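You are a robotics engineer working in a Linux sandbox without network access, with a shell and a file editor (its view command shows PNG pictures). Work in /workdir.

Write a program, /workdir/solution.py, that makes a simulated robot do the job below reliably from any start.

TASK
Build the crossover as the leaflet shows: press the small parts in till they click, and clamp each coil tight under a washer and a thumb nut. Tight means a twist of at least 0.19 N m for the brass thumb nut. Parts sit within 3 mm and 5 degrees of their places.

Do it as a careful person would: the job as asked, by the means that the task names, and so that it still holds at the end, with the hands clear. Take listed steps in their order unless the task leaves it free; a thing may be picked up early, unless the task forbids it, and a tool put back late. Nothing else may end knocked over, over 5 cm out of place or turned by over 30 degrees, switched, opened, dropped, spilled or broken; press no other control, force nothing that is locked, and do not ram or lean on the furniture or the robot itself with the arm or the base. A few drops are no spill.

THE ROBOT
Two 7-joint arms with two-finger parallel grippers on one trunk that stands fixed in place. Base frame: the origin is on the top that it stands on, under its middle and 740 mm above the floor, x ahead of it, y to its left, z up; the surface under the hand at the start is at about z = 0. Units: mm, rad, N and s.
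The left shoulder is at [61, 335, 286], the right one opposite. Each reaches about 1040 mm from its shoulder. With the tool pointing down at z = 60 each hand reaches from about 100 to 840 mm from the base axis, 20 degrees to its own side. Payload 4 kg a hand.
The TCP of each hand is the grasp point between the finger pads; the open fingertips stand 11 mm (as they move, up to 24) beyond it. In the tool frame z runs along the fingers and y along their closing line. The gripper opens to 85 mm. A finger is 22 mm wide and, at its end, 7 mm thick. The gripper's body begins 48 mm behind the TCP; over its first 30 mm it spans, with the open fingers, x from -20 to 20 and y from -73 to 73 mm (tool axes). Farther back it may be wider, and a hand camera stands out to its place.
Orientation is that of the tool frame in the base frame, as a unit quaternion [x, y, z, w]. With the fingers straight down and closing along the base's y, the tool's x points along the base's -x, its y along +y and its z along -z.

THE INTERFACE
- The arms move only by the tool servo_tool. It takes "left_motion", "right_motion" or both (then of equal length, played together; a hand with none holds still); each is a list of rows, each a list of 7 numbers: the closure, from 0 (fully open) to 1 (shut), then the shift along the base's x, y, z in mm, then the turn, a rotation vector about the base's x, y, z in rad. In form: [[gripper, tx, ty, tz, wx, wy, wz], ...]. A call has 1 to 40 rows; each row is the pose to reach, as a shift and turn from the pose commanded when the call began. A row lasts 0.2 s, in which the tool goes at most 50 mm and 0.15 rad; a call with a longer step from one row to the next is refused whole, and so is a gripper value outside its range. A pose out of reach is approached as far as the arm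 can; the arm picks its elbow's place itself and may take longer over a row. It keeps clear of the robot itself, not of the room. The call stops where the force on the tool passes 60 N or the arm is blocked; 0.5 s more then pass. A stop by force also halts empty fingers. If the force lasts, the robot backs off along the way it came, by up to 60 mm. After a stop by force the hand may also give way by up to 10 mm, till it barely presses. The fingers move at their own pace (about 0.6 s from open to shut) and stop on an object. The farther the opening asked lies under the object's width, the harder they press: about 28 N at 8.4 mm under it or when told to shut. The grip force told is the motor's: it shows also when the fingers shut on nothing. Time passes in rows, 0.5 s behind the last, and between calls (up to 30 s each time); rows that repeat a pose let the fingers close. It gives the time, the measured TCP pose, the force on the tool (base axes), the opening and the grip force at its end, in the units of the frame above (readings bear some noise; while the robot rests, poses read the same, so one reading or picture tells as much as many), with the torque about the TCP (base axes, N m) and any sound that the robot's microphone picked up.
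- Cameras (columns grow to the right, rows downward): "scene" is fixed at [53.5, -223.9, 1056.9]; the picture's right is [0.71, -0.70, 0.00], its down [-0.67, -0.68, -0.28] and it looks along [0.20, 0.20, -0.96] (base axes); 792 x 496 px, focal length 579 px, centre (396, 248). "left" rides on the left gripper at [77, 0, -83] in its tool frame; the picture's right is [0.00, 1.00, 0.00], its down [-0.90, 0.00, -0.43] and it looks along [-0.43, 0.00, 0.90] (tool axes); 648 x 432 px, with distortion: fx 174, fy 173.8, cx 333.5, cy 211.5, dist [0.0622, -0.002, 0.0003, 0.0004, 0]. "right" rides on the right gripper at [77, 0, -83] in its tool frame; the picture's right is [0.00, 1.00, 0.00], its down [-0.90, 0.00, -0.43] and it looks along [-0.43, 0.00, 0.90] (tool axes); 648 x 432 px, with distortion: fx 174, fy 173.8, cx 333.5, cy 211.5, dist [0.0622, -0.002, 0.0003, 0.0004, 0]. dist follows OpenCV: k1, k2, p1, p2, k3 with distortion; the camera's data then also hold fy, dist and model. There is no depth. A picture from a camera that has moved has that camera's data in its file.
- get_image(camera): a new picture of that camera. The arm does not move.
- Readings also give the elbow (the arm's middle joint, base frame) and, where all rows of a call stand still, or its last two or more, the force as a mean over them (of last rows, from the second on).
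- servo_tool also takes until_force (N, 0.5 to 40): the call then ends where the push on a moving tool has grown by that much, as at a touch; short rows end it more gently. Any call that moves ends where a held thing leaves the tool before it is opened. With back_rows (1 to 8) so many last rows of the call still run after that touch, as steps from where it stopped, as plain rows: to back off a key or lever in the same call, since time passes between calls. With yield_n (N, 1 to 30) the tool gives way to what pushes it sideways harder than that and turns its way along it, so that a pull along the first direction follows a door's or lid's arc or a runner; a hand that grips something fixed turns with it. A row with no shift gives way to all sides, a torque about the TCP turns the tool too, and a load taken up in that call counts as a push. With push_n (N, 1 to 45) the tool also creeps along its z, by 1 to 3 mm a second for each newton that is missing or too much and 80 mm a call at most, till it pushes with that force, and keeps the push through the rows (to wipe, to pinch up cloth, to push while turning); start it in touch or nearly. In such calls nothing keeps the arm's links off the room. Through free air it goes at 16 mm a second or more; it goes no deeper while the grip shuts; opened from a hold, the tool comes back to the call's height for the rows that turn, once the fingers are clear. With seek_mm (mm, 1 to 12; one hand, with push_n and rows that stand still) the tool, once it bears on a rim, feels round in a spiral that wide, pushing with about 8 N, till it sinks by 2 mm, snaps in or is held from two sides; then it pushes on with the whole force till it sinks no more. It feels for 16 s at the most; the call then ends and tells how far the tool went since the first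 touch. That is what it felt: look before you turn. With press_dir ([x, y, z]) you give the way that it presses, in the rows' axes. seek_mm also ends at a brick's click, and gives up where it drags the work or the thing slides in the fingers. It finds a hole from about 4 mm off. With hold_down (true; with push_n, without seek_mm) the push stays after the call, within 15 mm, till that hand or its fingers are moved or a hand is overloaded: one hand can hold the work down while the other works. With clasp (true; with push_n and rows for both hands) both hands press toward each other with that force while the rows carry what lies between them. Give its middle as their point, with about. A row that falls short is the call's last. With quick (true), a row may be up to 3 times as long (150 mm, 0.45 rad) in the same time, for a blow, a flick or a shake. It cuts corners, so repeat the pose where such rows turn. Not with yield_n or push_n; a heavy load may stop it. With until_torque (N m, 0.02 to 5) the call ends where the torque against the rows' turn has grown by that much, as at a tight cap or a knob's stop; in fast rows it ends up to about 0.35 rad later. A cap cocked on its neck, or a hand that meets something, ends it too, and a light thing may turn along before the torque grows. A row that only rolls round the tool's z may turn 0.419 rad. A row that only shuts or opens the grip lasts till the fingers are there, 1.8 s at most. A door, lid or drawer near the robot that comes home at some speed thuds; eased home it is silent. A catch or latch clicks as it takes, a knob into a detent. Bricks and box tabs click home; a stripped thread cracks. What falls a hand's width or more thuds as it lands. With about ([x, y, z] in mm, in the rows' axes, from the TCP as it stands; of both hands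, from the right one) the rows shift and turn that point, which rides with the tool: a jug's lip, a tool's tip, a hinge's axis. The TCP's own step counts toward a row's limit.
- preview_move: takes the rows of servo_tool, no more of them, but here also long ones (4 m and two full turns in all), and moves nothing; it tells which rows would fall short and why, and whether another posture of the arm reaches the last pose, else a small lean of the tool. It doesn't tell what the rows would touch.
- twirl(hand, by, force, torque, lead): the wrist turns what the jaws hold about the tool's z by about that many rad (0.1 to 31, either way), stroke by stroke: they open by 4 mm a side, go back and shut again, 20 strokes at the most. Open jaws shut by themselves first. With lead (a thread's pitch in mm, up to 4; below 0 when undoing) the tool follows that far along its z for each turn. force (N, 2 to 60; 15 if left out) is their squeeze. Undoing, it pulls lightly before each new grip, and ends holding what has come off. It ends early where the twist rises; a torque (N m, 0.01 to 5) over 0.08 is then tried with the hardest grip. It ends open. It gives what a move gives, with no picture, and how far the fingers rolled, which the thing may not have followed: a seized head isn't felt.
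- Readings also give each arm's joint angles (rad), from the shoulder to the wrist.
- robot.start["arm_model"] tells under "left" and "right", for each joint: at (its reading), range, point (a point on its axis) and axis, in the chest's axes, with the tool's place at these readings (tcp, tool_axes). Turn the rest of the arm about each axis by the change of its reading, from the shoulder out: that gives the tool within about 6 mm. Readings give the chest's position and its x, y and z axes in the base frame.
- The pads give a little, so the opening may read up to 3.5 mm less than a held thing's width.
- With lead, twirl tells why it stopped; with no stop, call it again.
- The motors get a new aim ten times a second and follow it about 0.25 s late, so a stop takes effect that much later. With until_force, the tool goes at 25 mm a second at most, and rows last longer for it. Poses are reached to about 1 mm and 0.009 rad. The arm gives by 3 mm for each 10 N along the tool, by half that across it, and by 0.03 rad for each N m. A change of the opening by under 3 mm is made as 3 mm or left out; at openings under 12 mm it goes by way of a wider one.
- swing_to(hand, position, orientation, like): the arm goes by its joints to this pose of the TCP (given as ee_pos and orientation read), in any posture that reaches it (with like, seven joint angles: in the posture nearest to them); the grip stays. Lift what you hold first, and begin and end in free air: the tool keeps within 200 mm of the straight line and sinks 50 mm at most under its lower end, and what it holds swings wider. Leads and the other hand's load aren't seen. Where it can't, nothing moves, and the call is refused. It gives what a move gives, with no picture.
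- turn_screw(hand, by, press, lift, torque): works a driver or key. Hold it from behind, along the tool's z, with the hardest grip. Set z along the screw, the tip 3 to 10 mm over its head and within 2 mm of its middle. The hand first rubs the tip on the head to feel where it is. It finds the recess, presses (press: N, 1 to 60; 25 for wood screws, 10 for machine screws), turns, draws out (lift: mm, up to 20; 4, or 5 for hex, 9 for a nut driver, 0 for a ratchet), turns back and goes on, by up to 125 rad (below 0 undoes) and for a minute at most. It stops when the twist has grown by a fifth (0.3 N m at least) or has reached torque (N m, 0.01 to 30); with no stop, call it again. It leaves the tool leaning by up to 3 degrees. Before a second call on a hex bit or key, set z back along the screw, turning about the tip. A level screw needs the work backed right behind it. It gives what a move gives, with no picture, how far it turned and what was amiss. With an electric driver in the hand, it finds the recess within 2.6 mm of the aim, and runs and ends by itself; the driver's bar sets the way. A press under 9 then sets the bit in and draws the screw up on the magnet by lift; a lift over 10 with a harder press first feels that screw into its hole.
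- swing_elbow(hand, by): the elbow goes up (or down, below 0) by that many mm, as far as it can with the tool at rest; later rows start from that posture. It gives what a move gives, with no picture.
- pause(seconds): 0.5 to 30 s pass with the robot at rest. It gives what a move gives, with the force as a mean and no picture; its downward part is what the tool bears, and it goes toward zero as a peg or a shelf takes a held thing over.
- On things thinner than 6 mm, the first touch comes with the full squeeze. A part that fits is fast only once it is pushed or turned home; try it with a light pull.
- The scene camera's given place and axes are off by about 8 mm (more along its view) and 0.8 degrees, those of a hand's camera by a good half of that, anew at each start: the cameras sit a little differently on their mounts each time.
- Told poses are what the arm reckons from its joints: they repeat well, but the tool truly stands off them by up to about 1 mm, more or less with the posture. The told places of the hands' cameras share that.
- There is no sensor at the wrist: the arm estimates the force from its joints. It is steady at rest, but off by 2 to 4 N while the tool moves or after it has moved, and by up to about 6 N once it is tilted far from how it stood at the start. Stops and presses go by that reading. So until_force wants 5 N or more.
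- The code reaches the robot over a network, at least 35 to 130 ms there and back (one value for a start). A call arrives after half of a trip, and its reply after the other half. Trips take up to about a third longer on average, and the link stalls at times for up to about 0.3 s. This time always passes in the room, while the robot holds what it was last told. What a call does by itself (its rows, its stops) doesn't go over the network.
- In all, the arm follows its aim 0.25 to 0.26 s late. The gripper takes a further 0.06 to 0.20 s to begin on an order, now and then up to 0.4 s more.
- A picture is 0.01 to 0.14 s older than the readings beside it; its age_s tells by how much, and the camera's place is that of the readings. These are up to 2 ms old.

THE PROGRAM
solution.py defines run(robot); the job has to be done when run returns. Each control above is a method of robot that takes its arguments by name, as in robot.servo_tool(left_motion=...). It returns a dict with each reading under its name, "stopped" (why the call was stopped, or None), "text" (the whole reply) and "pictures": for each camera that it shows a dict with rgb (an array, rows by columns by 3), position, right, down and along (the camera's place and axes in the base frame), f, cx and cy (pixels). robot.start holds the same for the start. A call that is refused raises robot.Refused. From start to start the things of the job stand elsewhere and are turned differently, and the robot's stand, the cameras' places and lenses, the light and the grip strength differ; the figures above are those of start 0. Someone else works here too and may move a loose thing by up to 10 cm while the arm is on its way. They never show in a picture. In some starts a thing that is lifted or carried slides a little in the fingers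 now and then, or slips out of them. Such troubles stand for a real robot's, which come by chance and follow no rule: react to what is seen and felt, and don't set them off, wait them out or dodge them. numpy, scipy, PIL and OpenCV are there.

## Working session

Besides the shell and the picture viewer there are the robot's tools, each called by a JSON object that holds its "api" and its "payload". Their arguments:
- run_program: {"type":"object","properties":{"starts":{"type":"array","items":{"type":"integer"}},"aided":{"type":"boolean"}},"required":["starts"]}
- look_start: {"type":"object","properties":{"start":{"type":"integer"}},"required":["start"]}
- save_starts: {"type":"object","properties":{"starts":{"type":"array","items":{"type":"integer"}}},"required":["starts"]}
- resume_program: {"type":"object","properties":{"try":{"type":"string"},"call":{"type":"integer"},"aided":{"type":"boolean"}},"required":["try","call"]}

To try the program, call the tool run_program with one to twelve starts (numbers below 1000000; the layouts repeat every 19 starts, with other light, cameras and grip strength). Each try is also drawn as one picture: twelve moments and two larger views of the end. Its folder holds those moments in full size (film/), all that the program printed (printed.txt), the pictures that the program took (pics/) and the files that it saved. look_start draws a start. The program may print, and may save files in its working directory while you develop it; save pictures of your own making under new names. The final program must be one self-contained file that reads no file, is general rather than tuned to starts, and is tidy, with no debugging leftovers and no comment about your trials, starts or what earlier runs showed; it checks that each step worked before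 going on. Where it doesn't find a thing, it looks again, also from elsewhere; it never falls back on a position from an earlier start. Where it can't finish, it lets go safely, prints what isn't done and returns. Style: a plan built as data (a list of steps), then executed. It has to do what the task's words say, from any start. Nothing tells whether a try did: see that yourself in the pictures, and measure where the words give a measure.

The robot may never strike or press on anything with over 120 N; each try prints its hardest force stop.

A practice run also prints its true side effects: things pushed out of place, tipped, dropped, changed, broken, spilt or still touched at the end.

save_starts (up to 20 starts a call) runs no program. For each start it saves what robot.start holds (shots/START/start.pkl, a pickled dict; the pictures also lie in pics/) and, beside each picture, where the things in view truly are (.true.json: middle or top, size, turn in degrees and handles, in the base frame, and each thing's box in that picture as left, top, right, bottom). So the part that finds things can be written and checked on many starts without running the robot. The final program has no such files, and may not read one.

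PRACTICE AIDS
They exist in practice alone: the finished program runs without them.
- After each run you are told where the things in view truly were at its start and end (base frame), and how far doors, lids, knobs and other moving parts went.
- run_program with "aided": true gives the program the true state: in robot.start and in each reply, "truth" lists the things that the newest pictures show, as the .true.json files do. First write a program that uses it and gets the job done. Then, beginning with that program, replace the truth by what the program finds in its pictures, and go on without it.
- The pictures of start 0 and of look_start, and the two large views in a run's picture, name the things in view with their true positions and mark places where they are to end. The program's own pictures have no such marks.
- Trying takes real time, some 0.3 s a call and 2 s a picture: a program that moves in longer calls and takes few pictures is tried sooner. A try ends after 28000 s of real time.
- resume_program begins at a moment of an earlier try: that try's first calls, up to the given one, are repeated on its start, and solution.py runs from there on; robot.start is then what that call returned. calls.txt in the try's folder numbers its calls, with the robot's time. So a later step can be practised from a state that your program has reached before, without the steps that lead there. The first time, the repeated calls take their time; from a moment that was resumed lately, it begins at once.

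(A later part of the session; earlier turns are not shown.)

```bash
cd /workdir && cat src/70_build*
```

```text
# ---------------------------------------------------------------- building

CLEAR, HIGH = 105, 335  # heights of a hand: over the work, and over everything on the bench
BERTHS = [(0.9, HIGH), (0.5, HIGH), (0.1, 520), (-0.2, 520)]  # where an idle hand waits: outward angle and height
UNSEEN_BENCH = box_solid(-2000, 2000, -2000, 2000, 280)
ATTEMPTS, TROUBLES, TWIRLS = 14, 6, 7  # the most for one step
# Calibration poses over the board, and the places that each hand surveys: for the left hand, in the board's frame.
BOARD_VIEWS = [(0, 35, 105, 0, 0), (0, 10, 95, 0, 0.35), (-15, 0, 100, 0.8, -0.3), (0, 0, 130, 1.2, 0),
               (20, 0, 100, 1.57, 0), (0, -25, 100, 2.6, -0.1)]
SURVEY_POINTS = [(-60, -230), (-260, -200), (-280, -10), (-290, 170), (-100, 50)]
BOARD_POINTS = [(0, -60), (-90, -60), (-90, 50), (0, 50)]
OUTER_POINTS = [(-110, -400), (-330, -380), (-450, -180), (-460, 50), (-440, 240)]
SEARCH_ROUNDS = [(195, 0, BOARD_POINTS), (220, 0.8, SURVEY_POINTS), (260, 0, OUTER_POINTS), (300, -0.8, SURVEY_POINTS)]

# How each shape is felt into its fitting: the shifts to try along the hand's x and y, the pushes at each, and how far
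# over its seat they aim.
Feel = namedtuple("Feel", "shifts forces aim")
FEELS = {"tube": Feel([(0, 0), (1.4, 0), (-1.4, 0), (0, 1.3), (0, -1.3), (2.8, 0), (-2.8, 0)], (10, 10), 2),
         "block": Feel([(0, 0), (0, -1.5), (0, 1.5), (1.5, 0), (-1.5, 0), *itertools.product((1.3, -1.3), repeat=2),
                        (2.8, 0), (-2.8, 0)], (10, 20), -8),
         "disc": Feel([(0, 0), (2, 0), (-2, 0), (0, 2), (0, -2)], (10, 10), -1)}


class Builder:
    def __init__(self, robot):
        self.rig = Rig(robot)
        self.world = self.planner = None

    # ---- getting about

    def space(self, hand, opening):
        solids = self.world.solids(hand.part) if self.world else ROBOT_SOLIDS + [UNSEEN_BENCH]
        obstacles = Obstacles(solids + [BENCH_TOP], hand.other.chain.balls(hand.other.angles))
        return Space(hand, obstacles, opening, hand.part and hand.part.kind, hand.held)

    def travel(self, hand, goals, margin=10):
        """Goes to the first of these poses to which there is a free way; tells whether there was one."""
        space = self.space(hand, hand.opening)
        for goal in goals:
            route = space.gap(goal) > margin and space.route(hand.pose, hand.angles, goal)
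            if route:
                with contextlib.suppress(Shortfall):
                    hand.drive(route)
                    return True
        return False

    def choose_berth(self, hand):
        space = Space(hand, Obstacles(self.world.solids()), FULL_OPENING)
        berths = [hand.chain.upright([-angle, 0, 0, 0, 0, 0, 0], radius, height)
                  for (angle, height), radius in itertools.product(BERTHS, (400, 330, 270))]
        hand.berth = max(berths, key=lambda berth: min(space.posture_gap(berth), 30))

    def park(self, hand):
        if not hand.parked:
            goal = tool_pose(hand.chain.forward(hand.berth)[0])
            route = self.space(hand, hand.opening).route(
                hand.pose, hand.angles, goal, endings=[(goal, hand.berth, hand.berth)], escapes=escapes(hand.pose))
            if route is None:
                raise Trouble(f"the {hand.name} hand has no way out of the other's way")
            hand.drive(route)

    def look_over(self, hand, point, height=250, turn=0.0):
        """A picture from straight over a point; None if this hand can't get there."""
        self.park(hand.other)
        poses = []
        for up, yaw in itertools.product((0, 30, 90), (0, 0.8, -0.8, 1.6, -1.6, 2.4, -2.4, np.pi)):
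            pose = np.array([0, 0, 0, hand.pose[3] + turn + yaw, -0.1, 0])
            pose[:3] = np.r_[point[:2], height + up] - apply(tool_frame(pose), CAMERA_MOUNT[:3, 3])
            poses.append(pose)
        if not self.travel(hand, poses, margin=30):
            return None
        if hand.opening < FULL_OPENING - 5:
            hand.set_opening(FULL_OPENING)
        return hand.look()

    # ---- finding things

    def find_bench(self):
        """Looks for the board from high up; till the room is known, the hands only go straight inward."""
        for hand in self.rig.hands:
            hand.aim_opening(FULL_OPENING)
            hand.go(at_height(hand.pose, HIGH))
        views = []
        for x, y, tilt in ((330, 150, -0.1), (360, 130, -0.4), (350, 260, -0.3)):
            for hand in sorted(self.rig.hands, key=lambda hand: hand.side * hand.pose[1]):
                space = self.space(hand, hand.opening)
                for yaw in (0, 0.4, -0.4, 0.8, -0.8):
                    pose = np.array([x, y * hand.side, HIGH, yaw * hand.side, tilt, 0])
                    angles = space.follow(hand.angles, hand.pose, pose, 10)
                    if angles is not None and space.arm_gap(angles) > 10:
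                        hand.go(pose)
                        break
                views.append((hand, hand.look()))
            board = find_board([view for _, view in views])
            if board is not None:
                self.world = World(board)
                self.planner = Planner(self.rig, self.world)
                for hand in self.rig.hands:
                    self.choose_berth(hand)
                return views
        raise Trouble("the board is nowhere to be seen")

    def calibrate_hand(self, hand):
        self.park(hand.other)
        board, views = self.world.board, []
        for up in (0, 25, 50):
            for x, y, z, yaw, tilt in BOARD_VIEWS:
                pose = np.r_[apply(board, (x * hand.side, y, z + up)), heading(board[:3, 1]) + yaw * hand.side, tilt, 0]
                if self.travel(hand, [pose, raised(pose, 40)]):
                    views.append(hand.look())
            fit = calibrate(views, board) if len(views) >= 4 else None
            if fit:
                hand.mount, hand.board = fit
                return views
        raise Trouble(f"the {hand.name} camera doesn't make out the board's print")

    def survey(self, hand, height=250, turn=0.0, points=SURVEY_POINTS):
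        views = [self.look_over(hand, apply(self.world.board, (x * hand.side, y, 0)), height, turn * hand.side)
                 for x, y in points]
        return [view for view in views if view]

    def measure_bench(self):
        """Finds the board, calibrates both cameras on it, and finds the leaflet."""
        overviews = self.find_bench()
        views = []
        for hand in self.rig.hands:
            own = self.calibrate_hand(hand)
            hand.bench = bench_colour(own, hand.board)
            for view in own + [view for taker, view in overviews if taker is hand]:
                view.mount, view.bench = hand.mount, hand.bench
                views.append(view)
        self.world = self.planner.world = World(self.rig.hands[0].board)
        leaflet = find_leaflet(self.world, views)
        if leaflet is not None:
            self.world.leaflet, self.world.leaflet_half = leaflet, LEAFLET_HALF + 6

    def find_parts(self):
        left, right = self.rig.hands
        update_parts(self.world, self.survey(right) + self.survey(left))
        if self.world.missing():
            update_parts(self.world, self.survey(left, 200, 0.8) + self.survey(right, 200, 0.8))

    def look_round(self, point):
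        """Close pictures of a point from above and from all sides, as far as one hand can take them."""
        best = []
        for hand in self.planner.hands_for(point):
            if len(best) < 3:
                views = [self.look_over(hand, point + shift, 195) for shift in (0, *ring(70, 0, 4))]
                best = max(best, [view for view in views if view], key=len)
        return best

    def searches(self, points):
        """Sets of pictures: round these points, and then ever farther over the bench."""
        for point in points:
            yield self.look_round(point)
        for search_round in SEARCH_ROUNDS:
            for hand in self.rig.hands:
                yield self.survey(hand, *search_round)

    def inspections(self, kind, points):
        """Sightings from close by of whatever may be a missing part of this kind."""
        visited = []
        for views in filter(None, self.searches(points)):
            update_parts(self.world, views, skip=kind.colour)
            for point in leads(self.world, views, kind):
                if all(np.linalg.norm((point - other)[:2]) > 15 for other in visited):
                    visited.append(point)
                    near = len(views) > 2 and np.linalg.norm((point - views[0].eye)[:2]) < 25
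                    yield fit_fallen(self.world, views if near else self.look_round(point) or views, kind, point)

    def search(self, kind):
        """Makes sure of where the parts of a kind are. Weak sightings only count once all has been searched."""
        lost, weak = [part for part in self.world.loose(kind) if part.doubted], []
        self.world.parts = [part for part in self.world.parts if part not in lost]
        for seen in self.inspections(kind, [part.middle for part in lost]) if kind in self.world.missing() else ():
            if seen.score > SURE:
                self.world.parts.append(seen.part)
            elif seen.score > LEAD:
                weak.append(seen)
            if kind not in self.world.missing():
                return
        self.world.parts += best_reading(weak, [kind] * self.world.missing()[kind])
        if not self.world.loose(kind):
            raise Trouble(f"no {kind.name} is to be seen")

    # ---- taking and laying down

    def pick(self, move):
        """Takes the part; tells False if it no longer lies as the move was planned."""
        hand, part, grasp = move.hand, move.part, move.grasp
        self.park(hand.other)
        hand.drive(move.route, grasp.opening)
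        update_parts(self.world, [hand.look()])
        if part.doubted or part not in self.world.parts:
            return False
        pose = facing_like(tool_pose(part.place @ inverse(grasp.held)), grasp.pose)
        obstacles = self.planner.obstacles(hand, part, more=())
        if (np.abs((pose - grasp.pose) / (8, 8, 3, 0.15, 0.1, 0.1)).max() > 1
                or grasp_gap(hand, obstacles, pose, grasp.width, grasp.opening) < min(0.5, grasp.gap - 0.7)):
            return False
        part.doubted = True
        hand.go(raised(pose, HOVER - 8))
        if hand.feel_to(pose) and hand.feel_to(pose) and hand.pose[2] > pose[2] + 2:
            raise Trouble(f"the fingers met something on the way down to the {part.kind.name}")
        without_pins = max(side for side in part.kind.size if side <= grasp.width)
        if not hand.grips(grasp.width, without_pins):
            hand.set_opening(grasp.opening)
            raise Trouble(f"the fingers didn't get the {part.kind.name} squarely")
        hand.part, hand.held = part, centred(inverse(hand.tool) @ part.place, grasp.held)
        hand.origin = hand.tool @ hand.held
        hand.rise()
        return True

    def carry(self, hand, goals, hover, fitting=""):
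        """Brings the held part over one of the goals and tells which; None if none can be had."""
        found = self.planner.delivery(hand, hand.part, hand.held, hand.opening, hand.pose, hand.angles,
                                      goals, hover, fitting)
        if found is None:
            return None
        hand.drive(found[1])
        return found[0]

    def let_go(self, hand):
        part = hand.give_up_part()
        hand.set_opening(hand.opening + 9)
        return part

    def lay_down(self, hand, planned=None):
        """Lays the held part on the bench, or else back as it was found. Only a plain, planned move leaves no doubt."""
        part = hand.part
        places = self.planner.free_places(part, hand.pose, lying_turn(part.kind)) + [hand.origin]
        for place in places if planned is None else [planned] + places:
            goal = self.carry(hand, resting_poses(place, part.kind, hand.held, hand.opening), HOVER)
            if goal is not None:
                hand.feel_to(raised(goal, -0.5), force=8)
                self.let_go(hand)
                plain = not part.awkward and place is planned and np.allclose(place[2, :3], lying_turn(part.kind)[2])
                part.place, part.awkward, part.doubted = place, False, not plain
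                hand.rise()
                return
        raise Failure(f"there is no room to lay the {part.kind.name} down")

    # ---- the leaflet's actions; each begins with the part in the hand

    def over_seat(self, hand, step):
        """Holds the part over its seat and checks how it sits in the fingers; gives the tool's pose at the seat."""
        hover = seat_hover(step)
        goal = self.carry(hand, seat_poses(step, hand.board, hand.held), hover, step.fitting)
        if goal is None:
            raise Trouble(f"there is no way to bring the {step.kind.name} to {step.fitting}")
        seat = tool_frame(goal) @ hand.held
        hand.held = measure_carried(hand.look(), step.kind, hand.held)
        goal = tool_pose(seat @ inverse(hand.held))
        hand.go(raised(goal, hover - 3))
        return goal

    def feel_in(self, hand, step):
        """Lowers the part into its fitting, a little aside if it bears on a rim; gives the tool's pose at the seat."""
        seat, feel = self.over_seat(hand, step), FEELS[step.kind.shape]
        self.rig.clicked = False
        for shift in feel.shifts:
            goal = np.r_[apply(level_frame(*seat[:3], seat[3]), (*shift, 0)), seat[3:]]
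            if any(shift):
                hand.go(at_height(goal, hand.pose[2] + 2.5))
            for force in feel.forces:
                if self.rig.clicked or not hand.feel_to(raised(goal, feel.aim), force, step=2.5):
                    break
                goal[:2] = hand.pose[:2]
                if hand.pose[2] < goal[2] + feel.aim + 2.5:
                    break
            height = hand.pose[2] - goal[2]
            if self.rig.clicked or -4 < height < step.kind.entry:
                return goal
            if height < 0:
                break
        raise Trouble(f"the {step.kind.name} doesn't find its way in")

    def fingertips_click(self, hand, top):
        """Presses on a point with the shut fingertips; tells whether the part under them clicked."""
        pose = np.r_[top + UP * fingertip(0), hand.pose[3], 0, 0]
        hand.aim_opening(0)
        hand.go(raised(pose, 24))
        hand.go(raised(pose, 11))
        for force in (24, 36):
            hand.feel_to(raised(pose, -0.5 * force - 2), force, step=1.5)
            if self.rig.clicked:
                return True
        hand.go(raised(pose, 24))
        return self.rig.clicked

    def press_in(self, hand, step):
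        """Sets the part in its clip or socket and presses on its top till it clicks; else takes it back."""
        goal = self.feel_in(hand, step)
        grip, width = hand.pose, hand.opening
        part = self.let_go(hand)
        if self.rig.clicked:
            return
        hand.rise(step.kind.size[2] + 14)
        if self.fingertips_click(hand, apply(tool_frame(goal) @ hand.held, UP * step.kind.size[2] / 2)):
            return
        hand.aim_opening(width + 9)
        hand.go(raised(grip, HOVER))
        hand.feel_to(grip)
        if hand.grips(width):
            hand.part = part
        else:
            hand.set_opening(width + 9)
        raise Trouble(f"the {step.kind.name} doesn't click in")

    def slide_on(self, hand, step):
        self.feel_in(hand, step)
        self.let_go(hand)

    def is_tight(self, hand):
        """Twists on with the hardest grip. On a tight nut the pads ride over its facets, which spreads them."""
        if not hand.grips(NUT.size[0]):
            return False
        openings = [hand.opening]
        for _ in range(9):
            hand.servo([tool_pose(hand.aim) - (0, 0, 0, 0.06, 0, 0)] * 2)
            openings.append(hand.opening)
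        hand.set_opening(NUT.size[0] + 10)
        return np.ptp(openings) > 0.45

    def screw_on(self, hand, step):
        """Sets the nut on its stud and twirls it down till it is tight."""
        lowest = self.feel_in(hand, step)[2]
        (x, y, _), z = self.let_go(hand).middle, hand.pose[2]
        for _ in range(TWIRLS):
            hand.go(np.array([x, y, max(z, lowest), hand.pose[3], 0, 0]))
            reply = hand.call("twirl", hand=hand.name, by=31, force=15, torque=NUT_TORQUE, lead=THREAD_PITCH)
            hand.aim_opening(NUT.size[0] + 10)
            z -= THREAD_PITCH * abs(reply.get("fingers rolled", 0)) / (2 * np.pi)
            if hand.opening < NUT.size[0] - 4:
                raise Trouble("the thumb nut has come off its stud")
            if reply["stopped"] and z < lowest + 3 and self.is_tight(hand):
                return
        raise Failure("the thumb nut doesn't come tight")

    # ---- a whole step

    def choose_move(self, step):
        self.search(step.kind)
        move = self.planner.choose(step)
        if move is None:
            for part in self.world.loose(step.kind):
                part.doubted = True
            for hand in self.rig.hands:
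                self.park(hand)
            raise Trouble(f"there is no safe way to take the {step.kind.name}")
        return move

    def make_move(self, step, move):
        """One pick and place: to the step's seat, or to a place from where the part is better to take."""
        hand, part = move.hand, move.part
        if not self.pick(move):
            return
        if move.rest is not None:
            self.lay_down(hand, move.rest)
            return
        getattr(self, step.action)(hand, step)
        part.place, part.fitting, part.doubted = hand.board @ frame(step.seat), step.fitting, False

    def free_hands(self):
        """Lifts the hands off the work and lays down what they still hold."""
        for hand in self.rig.hands:
            if hand.pose[2] < CLEAR - 10:
                hand.rise(CLEAR - hand.pose[2])
            if hand.part:
                self.lay_down(hand)

    def do(self, step):
        troubles, self.planner.failed = 0, []
        for hand in self.rig.hands:
            hand.barred = []
        for _ in range(ATTEMPTS):
            move = None
            try:
                self.free_hands()
                move = self.choose_move(step)
                self.make_move(step, move)
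            except Trouble as trouble:
                print(f"{step.fitting}: {trouble}")
                troubles += 1
                self.planner.failed += [move] if move else []
            if any((part.kind, part.fitting) == (step.kind, step.fitting) for part in self.world.parts):
                return
            if troubles == TROUBLES:
                break
        raise Failure(f"the {step.kind.name} could not be fitted")

    def stand_clear(self):
        """Puts down whatever is still held and takes both hands away."""
        for action in (self.free_hands, self.put_down_here, *[functools.partial(self.park, h) for h in self.rig.hands]):
            try:
                action()
            except Failure as failure:
                print(failure)

    def put_down_here(self):
        for hand in self.rig.hands:
            if hand.part:
                hand.feel_to(at_height(hand.pose, 0), force=8)
                self.let_go(hand)
                hand.rise()


def run(robot):
    builder, todo = Builder(robot), list(PLAN)
    try:
        builder.measure_bench()
        builder.find_parts()
        while todo:
            builder.do(todo[0])
            todo.pop(0)
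    except Failure as failure:
        print(f"Stopped: {failure}")
    if builder.world:
        builder.stand_clear()
    for step in todo:
        print(f"Not done: {step.kind.name} at {step.fitting}")
    if not todo:
        print("The crossover is built.")
```

```bash
cd /workdir && cat src/20_geom* src/30_arm*
```

```text
# ---------------------------------------------------------------- geometry

UP = np.array([0.0, 0.0, 1.0])
FINGERS_DOWN = np.diag([-1.0, 1.0, -1.0])


def spin(axis, angle):
    """The rotation matrix for a turn about a unit axis."""
    return cv2.Rodrigues(np.multiply(axis, float(angle)))[0]


def frame(position, rotation=np.eye(3)):
    result = np.eye(4)
    result[:3, :3], result[:3, 3] = rotation, position
    return result


def level_frame(x, y, z, yaw):
    return frame((x, y, z), spin(UP, yaw))


def nudge(change):
    """A frame from a shift and a rotation vector."""
    return frame(change[:3], cv2.Rodrigues(np.array(change[3:6], float))[0])


def apply(transform, points):
    return np.asarray(points, float) @ transform[:3, :3].T + transform[:3, 3]


def inverse(transform):
    return np.linalg.inv(transform)


def turn_between(start, end):
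    return cv2.Rodrigues(end @ start.T)[0].ravel()


def wrap(angle):
    return (angle + np.pi) % (2 * np.pi) - np.pi


def levelled(place):
    """A frame turned by as little as brings one of its axes upright."""
    up = place[2, :3]
    axis = np.sign(up) * (np.arange(3) == np.abs(up).argmax())
    return place @ frame((0, 0, 0), Rotation.align_vectors(up, axis)[0].as_matrix())


def unit(vector):
    return vector / np.linalg.norm(vector, axis=-1, keepdims=True)


def ramp(values, zero, one):
    return np.clip((values - zero) / (one - zero), 0, 1)


def heading(vector):
    return np.arctan2(vector[1], vector[0])


def level(angle):
    return np.array([np.cos(angle), np.sin(angle), 0.0])


def tool_frame(pose):
    """A tool pose is [x, y, z, yaw, tilt, roll]; a positive tilt leans the hand to its camera's side."""
    turn = spin(UP, pose[3]) @ spin((1, 0, 0), pose[5]) @ spin((0, -1, 0), pose[4])
    return frame(pose[:3], turn @ FINGERS_DOWN)


def tool_pose(transform):
    yaw, roll, pitch = Rotation.from_matrix(transform[:3, :3] @ FINGERS_DOWN).as_euler("ZXY")
    return np.r_[transform[:3, 3], yaw, -pitch, roll]


def at_height(pose, z):
    return np.r_[pose[:2], z, pose[3:]]


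def raised(pose, by):
    return at_height(pose, pose[2] + by)


def backed(pose, by):
    return np.r_[pose[:3] - by * tool_frame(pose)[:3, 2], pose[3:]]


def facing_like(pose, other):
    """The same pose, with its yaw told within half a turn of the other's."""
    return np.r_[pose[:3], other[3] + wrap(pose[3] - other[3]), pose[4:]]


def alike(pose, other):
    return all(np.abs(facing_like(other, pose) - pose) < (18, 18, 18, 0.2, 0.1, 1))


def between(waypoints, step=22.0, turn=0.13):
    """Closely spaced poses along the waypoints, without the first."""
    poses = []
    for start, end in zip(waypoints, waypoints[1:]):
        change = end - start
        count = np.ceil(max(np.linalg.norm(change[:3]) / step, np.linalg.norm(change[3:]) / turn, 1))
        poses += [start + change * f for f in np.arange(1, count + 1) / count]
    return poses


def grid(*axes):
    return np.array(list(itertools.product(*axes)), float)


def ring(radius, z, count=32):
    angles = np.arange(count) * 2 * np.pi / count
    return np.c_[radius * np.cos(angles), radius * np.sin(angles), np.full(count, z)]


@functools.cache
def body_points(kind):
    """The corners of a part's body, in its own frame."""
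    half = np.array(kind.size) / 2
    if kind.shape == "block":
        return grid(*[(-h, h) for h in half])
    if kind.shape == "disc":
        return np.vstack([ring(half[0], z, 48) for z in (-half[2], half[2])])
    return np.vstack([ring(half[1], x, 24) for x in (-half[0], half[0])])[:, ::-1]


@functools.cache
def symmetries(kind):
    """The turns after which a part is the same again."""
    if kind.shape == "disc":
        flips = (0,) if kind == NUT else (0, 2)
        turns = grid(flips, np.arange(16) / 4)
    else:
        turns = grid(np.arange(8) / 2 if kind.shape == "tube" else [0], (0, 2))
    return [frame((0, 0, 0), spin(UP, b) @ spin((1, 0, 0), a)) for a, b in turns * np.pi / 2]


def round_axis(kind):
    return {"tube": np.array([1.0, 0, 0]), "disc": UP, "block": np.zeros(3)}[kind.shape]


def lying_turn(kind):
    """How a part usually lies on the bench."""
    return spin((1, 0, 0), np.pi / 2) if kind.pitch else np.eye(3)


def underside(kind, place):
    return apply(place, body_points(kind))[:, 2].min()


def pin_points(kind, out=PIN_LENGTH):
    return grid((-kind.pitch / 2, kind.pitch / 2), [0], [-kind.size[2] / 2 - out])


def outer_points(kind):
    return np.vstack([body_points(kind), pin_points(kind)]) if kind.pitch else body_points(kind)


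# A solid is convex: rows [normal, offset], each at most the distance to it.

def solid_round(points, normals):
    normals = unit(np.asarray(normals, float))
    return np.c_[normals, -(np.asarray(points) @ normals.T).max(axis=0)]


def moved_solid(solid, transform):
    return solid @ inverse(transform)


ALL_ROUND = np.array([n for n in grid(*[(-1, 0, 1)] * 3) if n.any()])


def box_solid(x0, x1, y0, y1, top, bottom=-50):
    return solid_round(grid((x0, x1), (y0, y1), (bottom, top)), ALL_ROUND)


def column_solid(x, y, radius, top):
    points = np.vstack([ring(radius, z) for z in (-50, top)]) + (x, y, 0)
    return solid_round(points, np.vstack([ring(1, 0, 16), ring(1, 1, 8), [UP]]))


class Obstacles:
    """Solids, and the balls of the other arm. A ball is a row [x, y, z, radius]."""
    FAR = 60.0

    def __init__(self, solids, balls=None):
        self.planes, self.balls = np.vstack(solids), balls
        self.counts = np.array([len(solid) for solid in solids])
        self.starts = np.cumsum(self.counts) - self.counts

    def clearance(self, balls):
        """The smallest gap to these balls, up to FAR."""
        middles, radii, normals = balls[:, :3], balls[:, 3:], self.planes[:, :3]
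        low, high = (middles - radii).min(axis=0), (middles + radii).max(axis=0)
        bounds = (normals @ (high + low) - np.abs(normals) @ (high - low)) / 2 + self.planes[:, 3]
        near = np.maximum.reduceat(bounds, self.starts) < self.FAR
        gap = self.FAR
        if near.any():
            planes, counts = self.planes[np.repeat(near, self.counts)], self.counts[near]
            sides = middles @ planes[:, :3].T + planes[:, 3]
            gap = min(gap, (np.maximum.reduceat(sides, np.cumsum(counts) - counts, axis=1) - radii).min())
        if self.balls is not None:
            gap = min(gap, (cdist(middles, self.balls[:, :3]) - radii - self.balls[:, 3]).min())
        return gap

    def in_sight(self, eye, points):
        """For each point, whether no solid stands between it and the eye."""
        if len(points) > 400:
            return np.concatenate([self.in_sight(eye, half) for half in np.array_split(points, 2)])
        start, end = self.planes @ np.r_[eye, 1], points @ self.planes[:, :3].T + self.planes[:, 3]
        share = start / (start - end + 1e-9)
        enters = np.maximum.reduceat(np.where(start > 0, np.where(end < 0, share, 2), 0), self.starts, axis=1)
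        leaves = np.minimum.reduceat(np.where((start <= 0) & (end > 0), share, 1), self.starts, axis=1)
        return (enters >= leaves).all(axis=1)


def with_radius(points, radius):
    return np.c_[points, np.full(len(points), radius)]


def moved_balls(balls, transform):
    return np.c_[apply(transform, balls[:, :3]), balls[:, 3]]


def lowest_point(balls, pose):
    """The height of the lowest of some balls in the tool frame, at a pose of the tool."""
    return (apply(tool_frame(pose), balls[:, :3])[:, 2] - balls[:, 3]).min()

# ---------------------------------------------------------------- the robot's model

FULL_OPENING = 85.0
FINGER_HALF = 11.0
CAMERA_MOUNT = frame((77, 0, -83), spin((0, -1, 0), 0.445) @ spin(UP, np.pi / 2))
ROBOT_SOLIDS = [column_solid(0, 0, 49, 70), box_solid(-130, 70, -29, 29, 93, 68), column_solid(-25, 0, 22, 1200),
                column_solid(60, 330, 48, 340), column_solid(60, -330, 48, 340)]
# The room round its shoulders into which the robot won't take a hand.
GUARDED = Obstacles([column_solid(60, 330, 59, 380), column_solid(60, -330, 59, 380)])


def fingertip(opening):
    """How far the fingertips stand beyond the TCP; they swing on a 57 mm link."""
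    return np.sqrt(57.1 ** 2 - (opening / 2 - 4.9) ** 2) - 32.8


@functools.cache
def hand_balls(opening):
    """Balls that cover the fingers, the gripper, its camera and the wrist, in the tool frame."""
    tip, half = fingertip(opening), opening / 2
    knuckle, elbow = np.array([0, half + 21, tip - 48]), np.array([0, 50 + 0.25 * half, -64 - 0.5 * half])
    links = np.linspace(knuckle, elbow, 4)
    finger = np.vstack([
        with_radius(grid(np.linspace(-11, 11, 6), (half, half + 3.5, half + 7), (tip, tip - 7)), 0),
        with_radius(grid((-6, 0, 6), [half + 6], (tip - 15, tip - 23, tip - 31)), 6),
        with_radius(grid((-10, 10), [half + 8], [tip - 45]), 10),
        with_radius(np.vstack([links + (x, 0, 0) for x in (-5, 5)]), 11)])
    return np.vstack([
        finger, finger * (1, -1, 1, 1),
        with_radius(grid([0], (-25, 0, 25), [-70]), 23),
        with_radius(grid([0], [0], [-122]), 43),
        with_radius(grid([0], [0], (-160, -200, -240, -280, -310)), 49),
        with_radius(grid([-48], (-12, 12), (-87, -111)), 12),
        with_radius(grid((72, 88), (-11, 11), [-95]), 17),
        with_radius(grid([58], (-26, 0, 26), [-152]), 24)])


class Chain:
    """One arm's joints."""
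    UPPER_ARM, FOREARM, WRIST = 421, 314, 309

    def __init__(self, start, hand):
        model = start["arm_model"][hand]
        chest = frame(start["chest position"], np.array(start["chest axes"]).T)
        self.zero = np.array(model["at"])
        self.low, self.high = np.array(model["range"]).T
        self.points = np.c_[apply(chest, model["point"]), np.ones(7)]
        self.axes = unit(np.array(model["axis"]) @ chest[:3, :3].T)
        self.twists = np.zeros((7, 4, 4))
        self.twists[:, :3, :3] = np.cross(np.eye(3), self.axes[:, None])
        self.twists[:, :3, 3] = np.cross(self.points[:, :3], self.axes)
        self.tool = chest @ frame(model["tcp"], np.array(model["tool_axes"]).T)
        self.shoulder = np.r_[self.points[0, :2], self.points[1, 2]]

    def forward(self, angles):
        """The tool frame, the joints' places and the joints' axes."""
        turns = (angles - self.zero)[:, None, None]
        links = np.eye(4) + np.sin(turns) * self.twists + (1 - np.cos(turns)) * (self.twists @ self.twists)
        links = np.array(list(itertools.accumulate(links, np.matmul)))
        places = (links @ self.points[..., None])[:, :3, 0]
        return links[-1] @ self.tool, places, (links[:, :3, :3] @ self.axes[..., None])[..., 0]

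    def allows(self, angles):
        """Whether the joints keep off their limits, and the elbow and the wrist aren't straight."""
        inside = (angles > self.low + 0.06) & (angles < self.high - 0.06)
        return inside.all() and angles[3] > 0.35 and abs(angles[5]) > 0.12

    def reach(self, angles, target):
        """The angles for a nearby tool frame, with the least joint motion; None if there are none."""
        for _ in range(8):
            tool, places, axes = self.forward(angles)
            miss = np.concatenate([(target[:3, 3] - tool[:3, 3]) / 300, turn_between(tool[:3, :3], target[:3, :3])])
            if np.abs(miss).max() < 0.004:
                return angles if self.allows(angles) else None
            jacobian = np.hstack([np.cross(axes, tool[:3, 3] - places) / 300, axes])
            change = jacobian @ np.linalg.solve(jacobian.T @ jacobian + 1e-5 * np.eye(6), miss)
            if np.abs(change).max() > 0.5:
                return None
            angles = angles + change
        return None

    def rough_postures(self, pose):
        """Nearly the angles for a pose with the elbow on top, the wrist either way round."""
        tool = tool_frame(pose)
        way = tool[:3, 3] - self.WRIST * tool[:3, 2] - self.shoulder
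        span, upper, fore = np.linalg.norm(way), self.UPPER_ARM, self.FOREARM
        if not 262 < span < 722:
            return []
        lean = np.arccos(way[2] / span) - np.arccos((upper ** 2 + span ** 2 - fore ** 2) / (2 * upper * span))
        bend = np.arccos((span ** 2 - upper ** 2 - fore ** 2) / (2 * upper * fore))
        arm = [heading(way) * self.axes[0, 2], lean, 0, bend]
        straight, _, axes = self.forward(np.r_[arm, 0, 0, 0])
        basis = np.array([np.cross(axes[5], axes[4]), axes[5], axes[4]])
        turn = basis @ tool[:3, :3] @ straight[:3, :3].T @ basis.T
        twist, roll = heading(turn[:, 2]), np.arctan2(turn[2, 1], -turn[2, 0]) * np.sign(axes[4] @ axes[6])
        flex = np.arccos(np.clip(turn[2, 2], -1, 1))
        return [np.r_[arm, wrap(twist + flip), flex * np.cos(flip), wrap(roll + flip)] for flip in (0, np.pi)]

    def postures(self, pose):
        found = [self.reach(angles, tool_frame(pose)) for angles in self.rough_postures(pose)
                 if self.allows(angles) and abs(angles[4]) < 2.3]
        return [angles for angles in found if angles is not None]

    def upright(self, like, radius, height):
        """The posture with the fingers down at this radius and height, its first and last joints as given."""
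        angles = self.rough_postures(np.r_[self.shoulder[:2] + (radius, 0), height, 0, 0, 0])[0]
        return np.r_[like[0], angles[1:6], like[6]]

    def link_balls(self, places):
        """Balls along the upper arm's outer half and the forearm."""
        shares = np.linspace(0, 1, 5)[:, None]
        return with_radius(np.vstack([places[a] + shares * (places[b] - places[a]) for a, b in ((2, 3), (3, 5))]), 62)

    def balls(self, angles):
        """Balls that cover the arm and its hand."""
        tool, places, _ = self.forward(angles)
        hand = [[0, 0, -20, 65], [0, 0, -70, 78], [50, 0, -110, 65], *hand_balls(0)[hand_balls(0)[:, 3] > 40]]
        return np.vstack([self.link_balls(places), moved_balls(np.array(hand), tool)])
```

```bash
cd /workdir && cat src/50_hand* src/55_world*; cat t60.py t80.py t84.py ed.py fk.sh build.sh
```

```text
# ---------------------------------------------------------------- driving a hand

HOVER = 36
SWING_STAGE = np.array([1.2, 1.2, 1.2, 1.2, 1.6, 1.2, 3.2])


class Failure(Exception):
    """The job can't go on."""


class Trouble(Failure):
    """Something didn't work this time; the step may be tried again."""


class Refusal(Trouble):
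    """The robot refused a call, and nothing moved."""


class Shortfall(Trouble):
    """The arm didn't get to a pose, and has come back."""


class Hand:
    """One arm with its gripper and camera. The rig holds the newest readings."""

    def __init__(self, rig, name):
        self.rig, self.name = rig, name
        self.side = 1 if name == "left" else -1
        self.chain = Chain(rig.readings, name)
        self.aim_opening(self.opening)
        self.aim = self.tool  # the frame from which the next rows count
        self.mount = CAMERA_MOUNT
        self.bench = None    # the bench's colour as its camera sees it
        self.board = None    # the board's frame as this arm reckons it
        self.part = None     # what it holds
        self.held = None     # that part's frame in the tool frame
        self.origin = None   # and where it was taken from
        self.berth = None    # its posture while the other hand works
        self.barred = []     # the poses that it didn't get to in this step

    def reading(self, what):
        return self.rig.readings[f"{self.name}_{what}"]

    @property
    def tool(self):
        return frame(self.reading("ee_pos"), Rotation.from_quat(self.reading("orientation")).as_matrix())

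    @property
    def pose(self):
        return tool_pose(self.tool)

    @property
    def angles(self):
        return np.array(self.reading("joint angles"))

    @property
    def opening(self):
        return self.reading("grip_width")

    @property
    def other(self):
        return next(hand for hand in self.rig.hands if hand is not self)

    @property
    def parked(self):
        return self.berth is not None and np.linalg.norm(self.tool - self.chain.forward(self.berth)[0]) < 15

    def give_up_part(self):
        """Notes that the held part is about where the hand had it last, and gives it."""
        part, self.part = self.part, None
        part.place, part.doubted = self.tool @ self.held, True
        return part

    def look(self):
        picture = self.rig.robot.get_image(camera=self.name)["pictures"][self.name]
        return View(picture, self.tool[:3, 3], self.opening, self.mount, self.bench)

    def call(self, control, target=None, **arguments):
        """Calls a control that moves this hand; rows count from its target, or from where it stopped."""
        reply = self.rig.call(control, **arguments)
        self.aim = self.tool if reply["stopped"] or target is None else target
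        if self.part and self.opening < min(self.part.kind.size) - 4:
            part = self.give_up_part()
            part.place[2, 3] = 0
            raise Trouble(f"the {part.kind.name} slipped out of the fingers")
        return reply

    def servo(self, poses, **options):
        targets = [tool_frame(pose) for pose in poses]
        rows = [[self.closure, *(target[:3, 3] - self.aim[:3, 3]).tolist(),
                 *turn_between(self.aim[:3, :3], target[:3, :3]).tolist()] for target in targets]
        return self.call("servo_tool", targets[-1], **{f"{self.name}_motion": rows}, **options)

    def rows_to(self, pose, step):
        start = tool_pose(self.aim)
        poses = between([start, facing_like(pose, start)], step)
        return [poses[first:first + 20] for first in range(0, len(poses), 20)]

    def check(self, reply):
        if reply["stopped"]:
            raise Trouble(f"the {self.name} hand stopped: {reply['stopped']}")

    def go(self, pose, step=22.0):
        """Goes straight to a pose through free air."""
        start = self.pose
        for _ in range(3):
            for poses in self.rows_to(pose, step):
                self.check(self.servo(poses))
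            if np.linalg.norm(self.pose[:3] - pose[:3]) < 1.3:
                return
            self.aim = self.tool
        if np.linalg.norm(self.pose[:3] - pose[:3]) > 4:
            self.barred.append(pose)
            for poses in self.rows_to(start, step):
                self.check(self.servo(poses))
            raise Shortfall(f"the {self.name} hand fell short")

    def swing(self, angles, tool=None):
        """Goes by the joints to a posture, in stages that keep it on the straight line between the angles."""
        count = 1 + int(np.abs((angles - self.angles) / SWING_STAGE).max())
        stages = np.linspace(self.angles, angles, 1 + count)[1:]
        targets = [self.chain.forward(stage)[0] for stage in stages]
        targets[-1] = targets[-1] if tool is None else tool
        for stage, target in zip(stages, targets):
            try:
                reply = self.call("swing_to", target, hand=self.name, position=target[:3, 3].tolist(),
                                  orientation=Rotation.from_matrix(target[:3, :3]).as_quat().tolist(),
                                  like=stage.tolist())
            except Refusal:
                for step in np.linspace(self.angles, stage, 7)[1:-1]:
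                    self.go(tool_pose(self.chain.forward(step)[0]))
                self.go(tool_pose(target))
            else:
                self.check(reply)

    def drive(self, route, opening=None):
        """Follows a route; an empty hand may take another opening once it has risen."""
        if route.rise[2] > self.pose[2] + 1:
            self.go(route.rise)
        if opening is not None:
            self.set_opening(opening)
        try:
            for angles in route.postures[:-1]:
                self.swing(angles)
            self.swing(route.postures[-1], tool_frame(route.above))
        except Shortfall:
            self.barred.append(route.goal)
            raise
        if route.goal[2] < route.above[2] - 1:
            self.go(route.goal)

    def feel_to(self, pose, force=10, step=4.0):
        """Goes down to a nearby pose but stops at a touch, and then doesn't press; tells whether it touched."""
        if any(self.servo(poses, until_force=force)["stopped"] for poses in self.rows_to(pose, step)):
            return True
        held_up = self.pose[2] > pose[2] + 2
        if held_up:
            self.servo([self.pose])
        return held_up

    def aim_opening(self, opening):
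        """Sets the opening that the next rows ask for."""
        self.closure = float(np.clip(1 - opening / FULL_OPENING, 0, 1))

    def set_opening(self, opening):
        self.aim_opening(opening)
        self.servo([tool_pose(self.aim)])

    def grips(self, *widths):
        """Shuts the fingers, and tells whether they stopped on something of one of these widths."""
        self.set_opening(0)
        return any(-3.6 < self.opening - width < 1.6 for width in widths)

    def rise(self, by=HOVER):
        for poses in self.rows_to(raised(self.pose, by), 12.0):
            self.check(self.servo(poses))


class Rig:
    def __init__(self, robot):
        self.robot, self.readings = robot, robot.start
        self.clicked = False  # whether a part was heard to click since this was last cleared
        self.hands = [Hand(self, name) for name in ("left", "right")]

    def call(self, control, **arguments):
        try:
            self.readings = getattr(self.robot, control)(**arguments)
        except self.robot.Refused as refusal:
            raise Refusal(f"{control} was refused: {refusal}") from None
        self.clicked |= any(word in str(self.readings.get("heard")) for word in ("snap", "click"))
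        return self.readings

# ---------------------------------------------------------------- the bench and its parts

BENCH_TOP = np.array([[0.0, 0.0, 1.0, 0.0]])
PART_NORMALS = np.vstack([ALL_ROUND, spin(UP, np.pi / 8).dot(ring(1, 0, 8).T).T])


class Part:
    def __init__(self, kind, place, awkward=False, doubted=False):
        self.kind, self.place = kind, place
        self.awkward = awkward  # whether it lies on the board or leans on something
        self.doubted = doubted  # whether it has to be looked for before it is taken
        self.fitting = None     # where it is fitted, once it is

    @property
    def middle(self):
        return self.place[:3, 3]

    def solid(self):
        return moved_solid(solid_round(outer_points(self.kind), PART_NORMALS), self.place)


def part_balls(kind):
    points = outer_points(kind)
    points = points if kind.shape == "block" else points[::3]
    return np.vstack([with_radius(points, 0), with_radius(points * (0, 1, 1), 0), [0, 0, 0, min(kind.size) / 2]])


def leaflet_points(leaflet, half=LEAFLET_HALF):
    return apply(leaflet, [(x, y, z) for x in (-half, half) for y, z in LEAFLET_PROFILE])


def fitting_solids(step):
    """A stud, a socket, or a clip's two cradles and two end posts."""
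    (x, y, _), top = step.seat, FITTING_TOPS[step.fitting]
    length, width = np.array(step.kind.size[:2]) / 2
    if step.kind.shape == "disc":
        return [column_solid(x, y, 3.5, top)]
    if step.kind.shape == "block":
        return [box_solid(x - length, x + length, y - width, y + width, top)]
    return [box_solid(x + side * start, x + side * end, y - half, y + half, top) for side in (-1, 1)
            for start, end, half in ((length - 8.5, length - 2.5, width + 3.5), (length, length + 3, 3.5))]


class World:
    """What is known of the bench. Till the leaflet is measured, it gets all the room it may take."""

    def __init__(self, board):
        self.board, self.parts = board, []
        self.leaflet, self.leaflet_half = board @ frame((0, 195, 0)), LEAFLET_HALF + 100
        self.fixed = ROBOT_SOLIDS + [moved_solid(box_solid(*box), board) for box in BENCH_BOXES]
        self.fittings = {step.fitting: [moved_solid(solid, board) for solid in fitting_solids(step)] for step in PLAN}

    def loose(self, kind=None):
        return [part for part in self.parts if part.fitting is None and kind in (None, part.kind)]

    def missing(self):
        return Counter(step.kind for step in PLAN) - Counter(part.kind for part in self.parts)

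    def furniture(self):
        face = (0, LEAFLET_PROFILE[0][1] - LEAFLET_PROFILE[1][1], LEAFLET_PROFILE[1][0] - LEAFLET_PROFILE[0][0])
        normals = np.vstack([ALL_ROUND, grid((-200, 0, 200), [0], [0]) + face]) @ self.leaflet[:3, :3].T
        return self.fixed + [solid_round(leaflet_points(self.leaflet, self.leaflet_half), normals)]

    def solids(self, without=None, fitting=""):
        """Everything but the bench top; a part, or a fitting with what is on it, may be left out."""
        fittings = [solid for name, solids in self.fittings.items() if name != fitting for solid in solids]
        parts = [part.solid() for part in self.parts if part is not without and part.fitting != fitting]
        return self.furniture() + fittings + parts

    def screens(self):
        """What may hide a loose part from a camera."""
        return Obstacles(self.furniture() + [part.solid() for part in self.parts if part.fitting])

    def on_board(self, point):
        return np.all(np.abs(apply(inverse(self.board), point)[:2]) < BOARD_HALF)

    def support(self, points):
        """The height of the bench, or of the board or plate on it, under each point."""
        x, y, _ = np.moveaxis(apply(inverse(self.board), points), -1, 0)
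        return np.max([top * ((x0 < x) & (x < x1) & (y0 < y) & (y < y1))
                       for x0, x1, y0, y1, top in BENCH_BOXES if top <= BOARD_TOP], axis=0)

    def ground(self, step):
        """A grid of points on the work area."""
        points = plan_points(self.board, WORK_AREA[:2], WORK_AREA[2:], 0, step)
        points[..., 2] = self.support(points)
        return points
"""t60.py HALF [steps]: leads and fits on the collected drops"""
from dev import *
from t59 import view
import time
cases=pickle.load(open('drops.pkl','rb')); steps=[int(a) for a in sys.argv[2:]] or range(14)
for c in [c for c in cases if c['step'] in steps][int(sys.argv[1])::2]:
    kind=PLAN[c['step']].kind; w=World(c['board']); w.leaflet,w.leaflet_half=c['leaflet'],LEAFLET_HALF+6; P=np.array(c['truth']['centre'])
    for n,p,f in c['known']:
        q=Part(KIND[n],p); q.fitting=f; w.parts.append(q)
    t=time.time(); V=[view(d) for d in c['first']]; U=[view(d) for d in c['near']]
    pts=leads(w,V,kind); mid=lambda q:apply(q.place,[0,0,-4 if kind.pitch else 0])
    tag=''.join('*' if np.linalg.norm(p-P)<20 else '-' for p in pts); out=[]
    for x in [next((p for p in pts if np.linalg.norm(p-P)<20),P+(4,-4,3))]:
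        sc,q=fit_fallen(w,U,kind,x); tilt=np.degrees(np.arccos(np.clip(q.place[2,2],-1,1)))
        out.append(f"{sc:.2f}{'a'*int(q.awkward)} off {np.linalg.norm(mid(q)-P):.1f} tilt {tilt:.0f}/{c['truth']['tilt']}")
    bad=[f"{fit_fallen(w,V,kind,x).score:.2f}" for x in pts if np.linalg.norm(x-P)>=20][:2]
    print(c['run'][-2:],c['step'],kind.name[:9],apply(inverse(w.board),P).round(),int(np.linalg.norm((V[0].eye-P)[:2])),f'[{tag}]',*out,bad or '',f'{time.time()-t:.0f}s',flush=True)
from dev import *
import core
L,vs=load('041_start123'); V={v.call:v for v in vs}
w=world_of(L); v=V[473]
w.parts=[]
for n,p,f in v.parts:
    q=Part(KIND[n],p); q.fitting=f; w.parts.append(q)
print([(p.kind.name,p.middle) for p in w.loose()])
views=[V[c] for c in (473,475,477,479,481)]
fp=core.fit_part
def spy(views,kind,place,moves):
    s,p=fp(views,kind,place,moves); print(len(moves),round(s,2),p[:3,3],p[:3,2]); return s,p
core.fit_part=spy
s=fit_fallen(w,views,NUT,np.array([245,27,11.])); print(s.score,s.part.middle,s.part.awkward)
sheet([crop(v,s.part.middle,40,5,[(apply(s.part.place,part_edges(NUT)[:,0]),(0,0,255))]) for v in views],5)
import time
core.fit_part=fp
maps=[unexplained(w,v,'brass') for v in views]; free=moves_of(NUT,np.eye(3),[3]*3,[.2]*3)
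t=time.time(); P=rough_places(w,views,maps,NUT,np.array([245,27,11.]),60); print(len(P),time.time()-t)
R=[fit_part(views,NUT,p,free) for p in P]; print(time.time()-t)
for i,(s,p) in enumerate(R): print(i,round(s,2),P[i][:3,3],P[i][:3,2],'->',p[:3,3],p[:3,2])
s,p=max(R,key=lambda r:r[0])
sheet([crop(v,p[:3,3],40,5,[(apply(p,part_edges(NUT)[:,0]),(0,0,255))]) for v in views],5)
from dev import *
import core
VS=pickle.load(open('carried_nut.pkl','rb'))
U=[v for v in VS if (v.run[:3]+v.run[9:],v.call) in (('03048',1760),('03048',1721),('03370',2831),('03053',1123))]
base=core.part_edges(NUT); ims=[]
for r in (6,6.5,7,7.5,8):
  for hub in (5,6,7):
    E=np.vstack([prism_edges(ring(13,0,40),-7.5+hub,7.5),base[-32:],[(p*r-7.5*UP,np.cross(UP,p)*4,-UP,-UP) for p in ring(1,0,24)]])
    core.part_edges=lambda k:E; out=[]
    for v in U:
        p=v.tool@v.held@nudge([0,0,0,np.pi,0,0]); ax=(inverse(v.tool)@p)[:3,:3]
        s,p=fit_part([v],NUT,p,moves_of(NUT,ax,(3,1,3),(0,0,0))); out.append(round(s,2))
        if (r,hub)==(7,6): ims.append(crop(v,p[:3,3],40,5,[(apply(p,visible_lines(NUT,apply(inverse(p),v.eye))[0]),(0,0,255))]))
    print(r,hub,out)
sheet(ims,4)
def sub(f, a, b, n=1):
    s=open(f).read(); assert s.count(a)==n,(f,a,s.count(a)); open(f,'w').write(s.replace(a,b))
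def between(f,a,b,new):
    s=open(f).read(); i=s.index(a); j=s.index(b,i) if b else len(s); open(f,'w').write(s[:i]+new+s[j:])
J,G,A,V,H,W,P,PL,B=['src/%s.py'%n for n in '10_job 20_geom 30_arm 40_vision 50_hand 55_world 57_parts 60_plan 70_build'.split()]
export OPENBLAS_NUM_THREADS=1; cd /workdir; ./build.sh
timeout 560 python3 fake.py $1 0 1 2 3 4 5 6 7 8 9 > v/f1.txt 2>&1 &
timeout 560 python3 fake.py $1 10 11 12 13 14 15 16 17 18 > v/f2.txt 2>&1; wait; cat v/f1.txt v/f2.txt | uniq | cut -c1-420
#!/bin/bash
# build.sh [extra files...]: solution.py = the sources, then the extras
cd /workdir; cat src/[0-9]*.py > core.py; cat core.py "$@" > solution.py; python3 -c "import ast;ast.parse(open('solution.py').read())"
```

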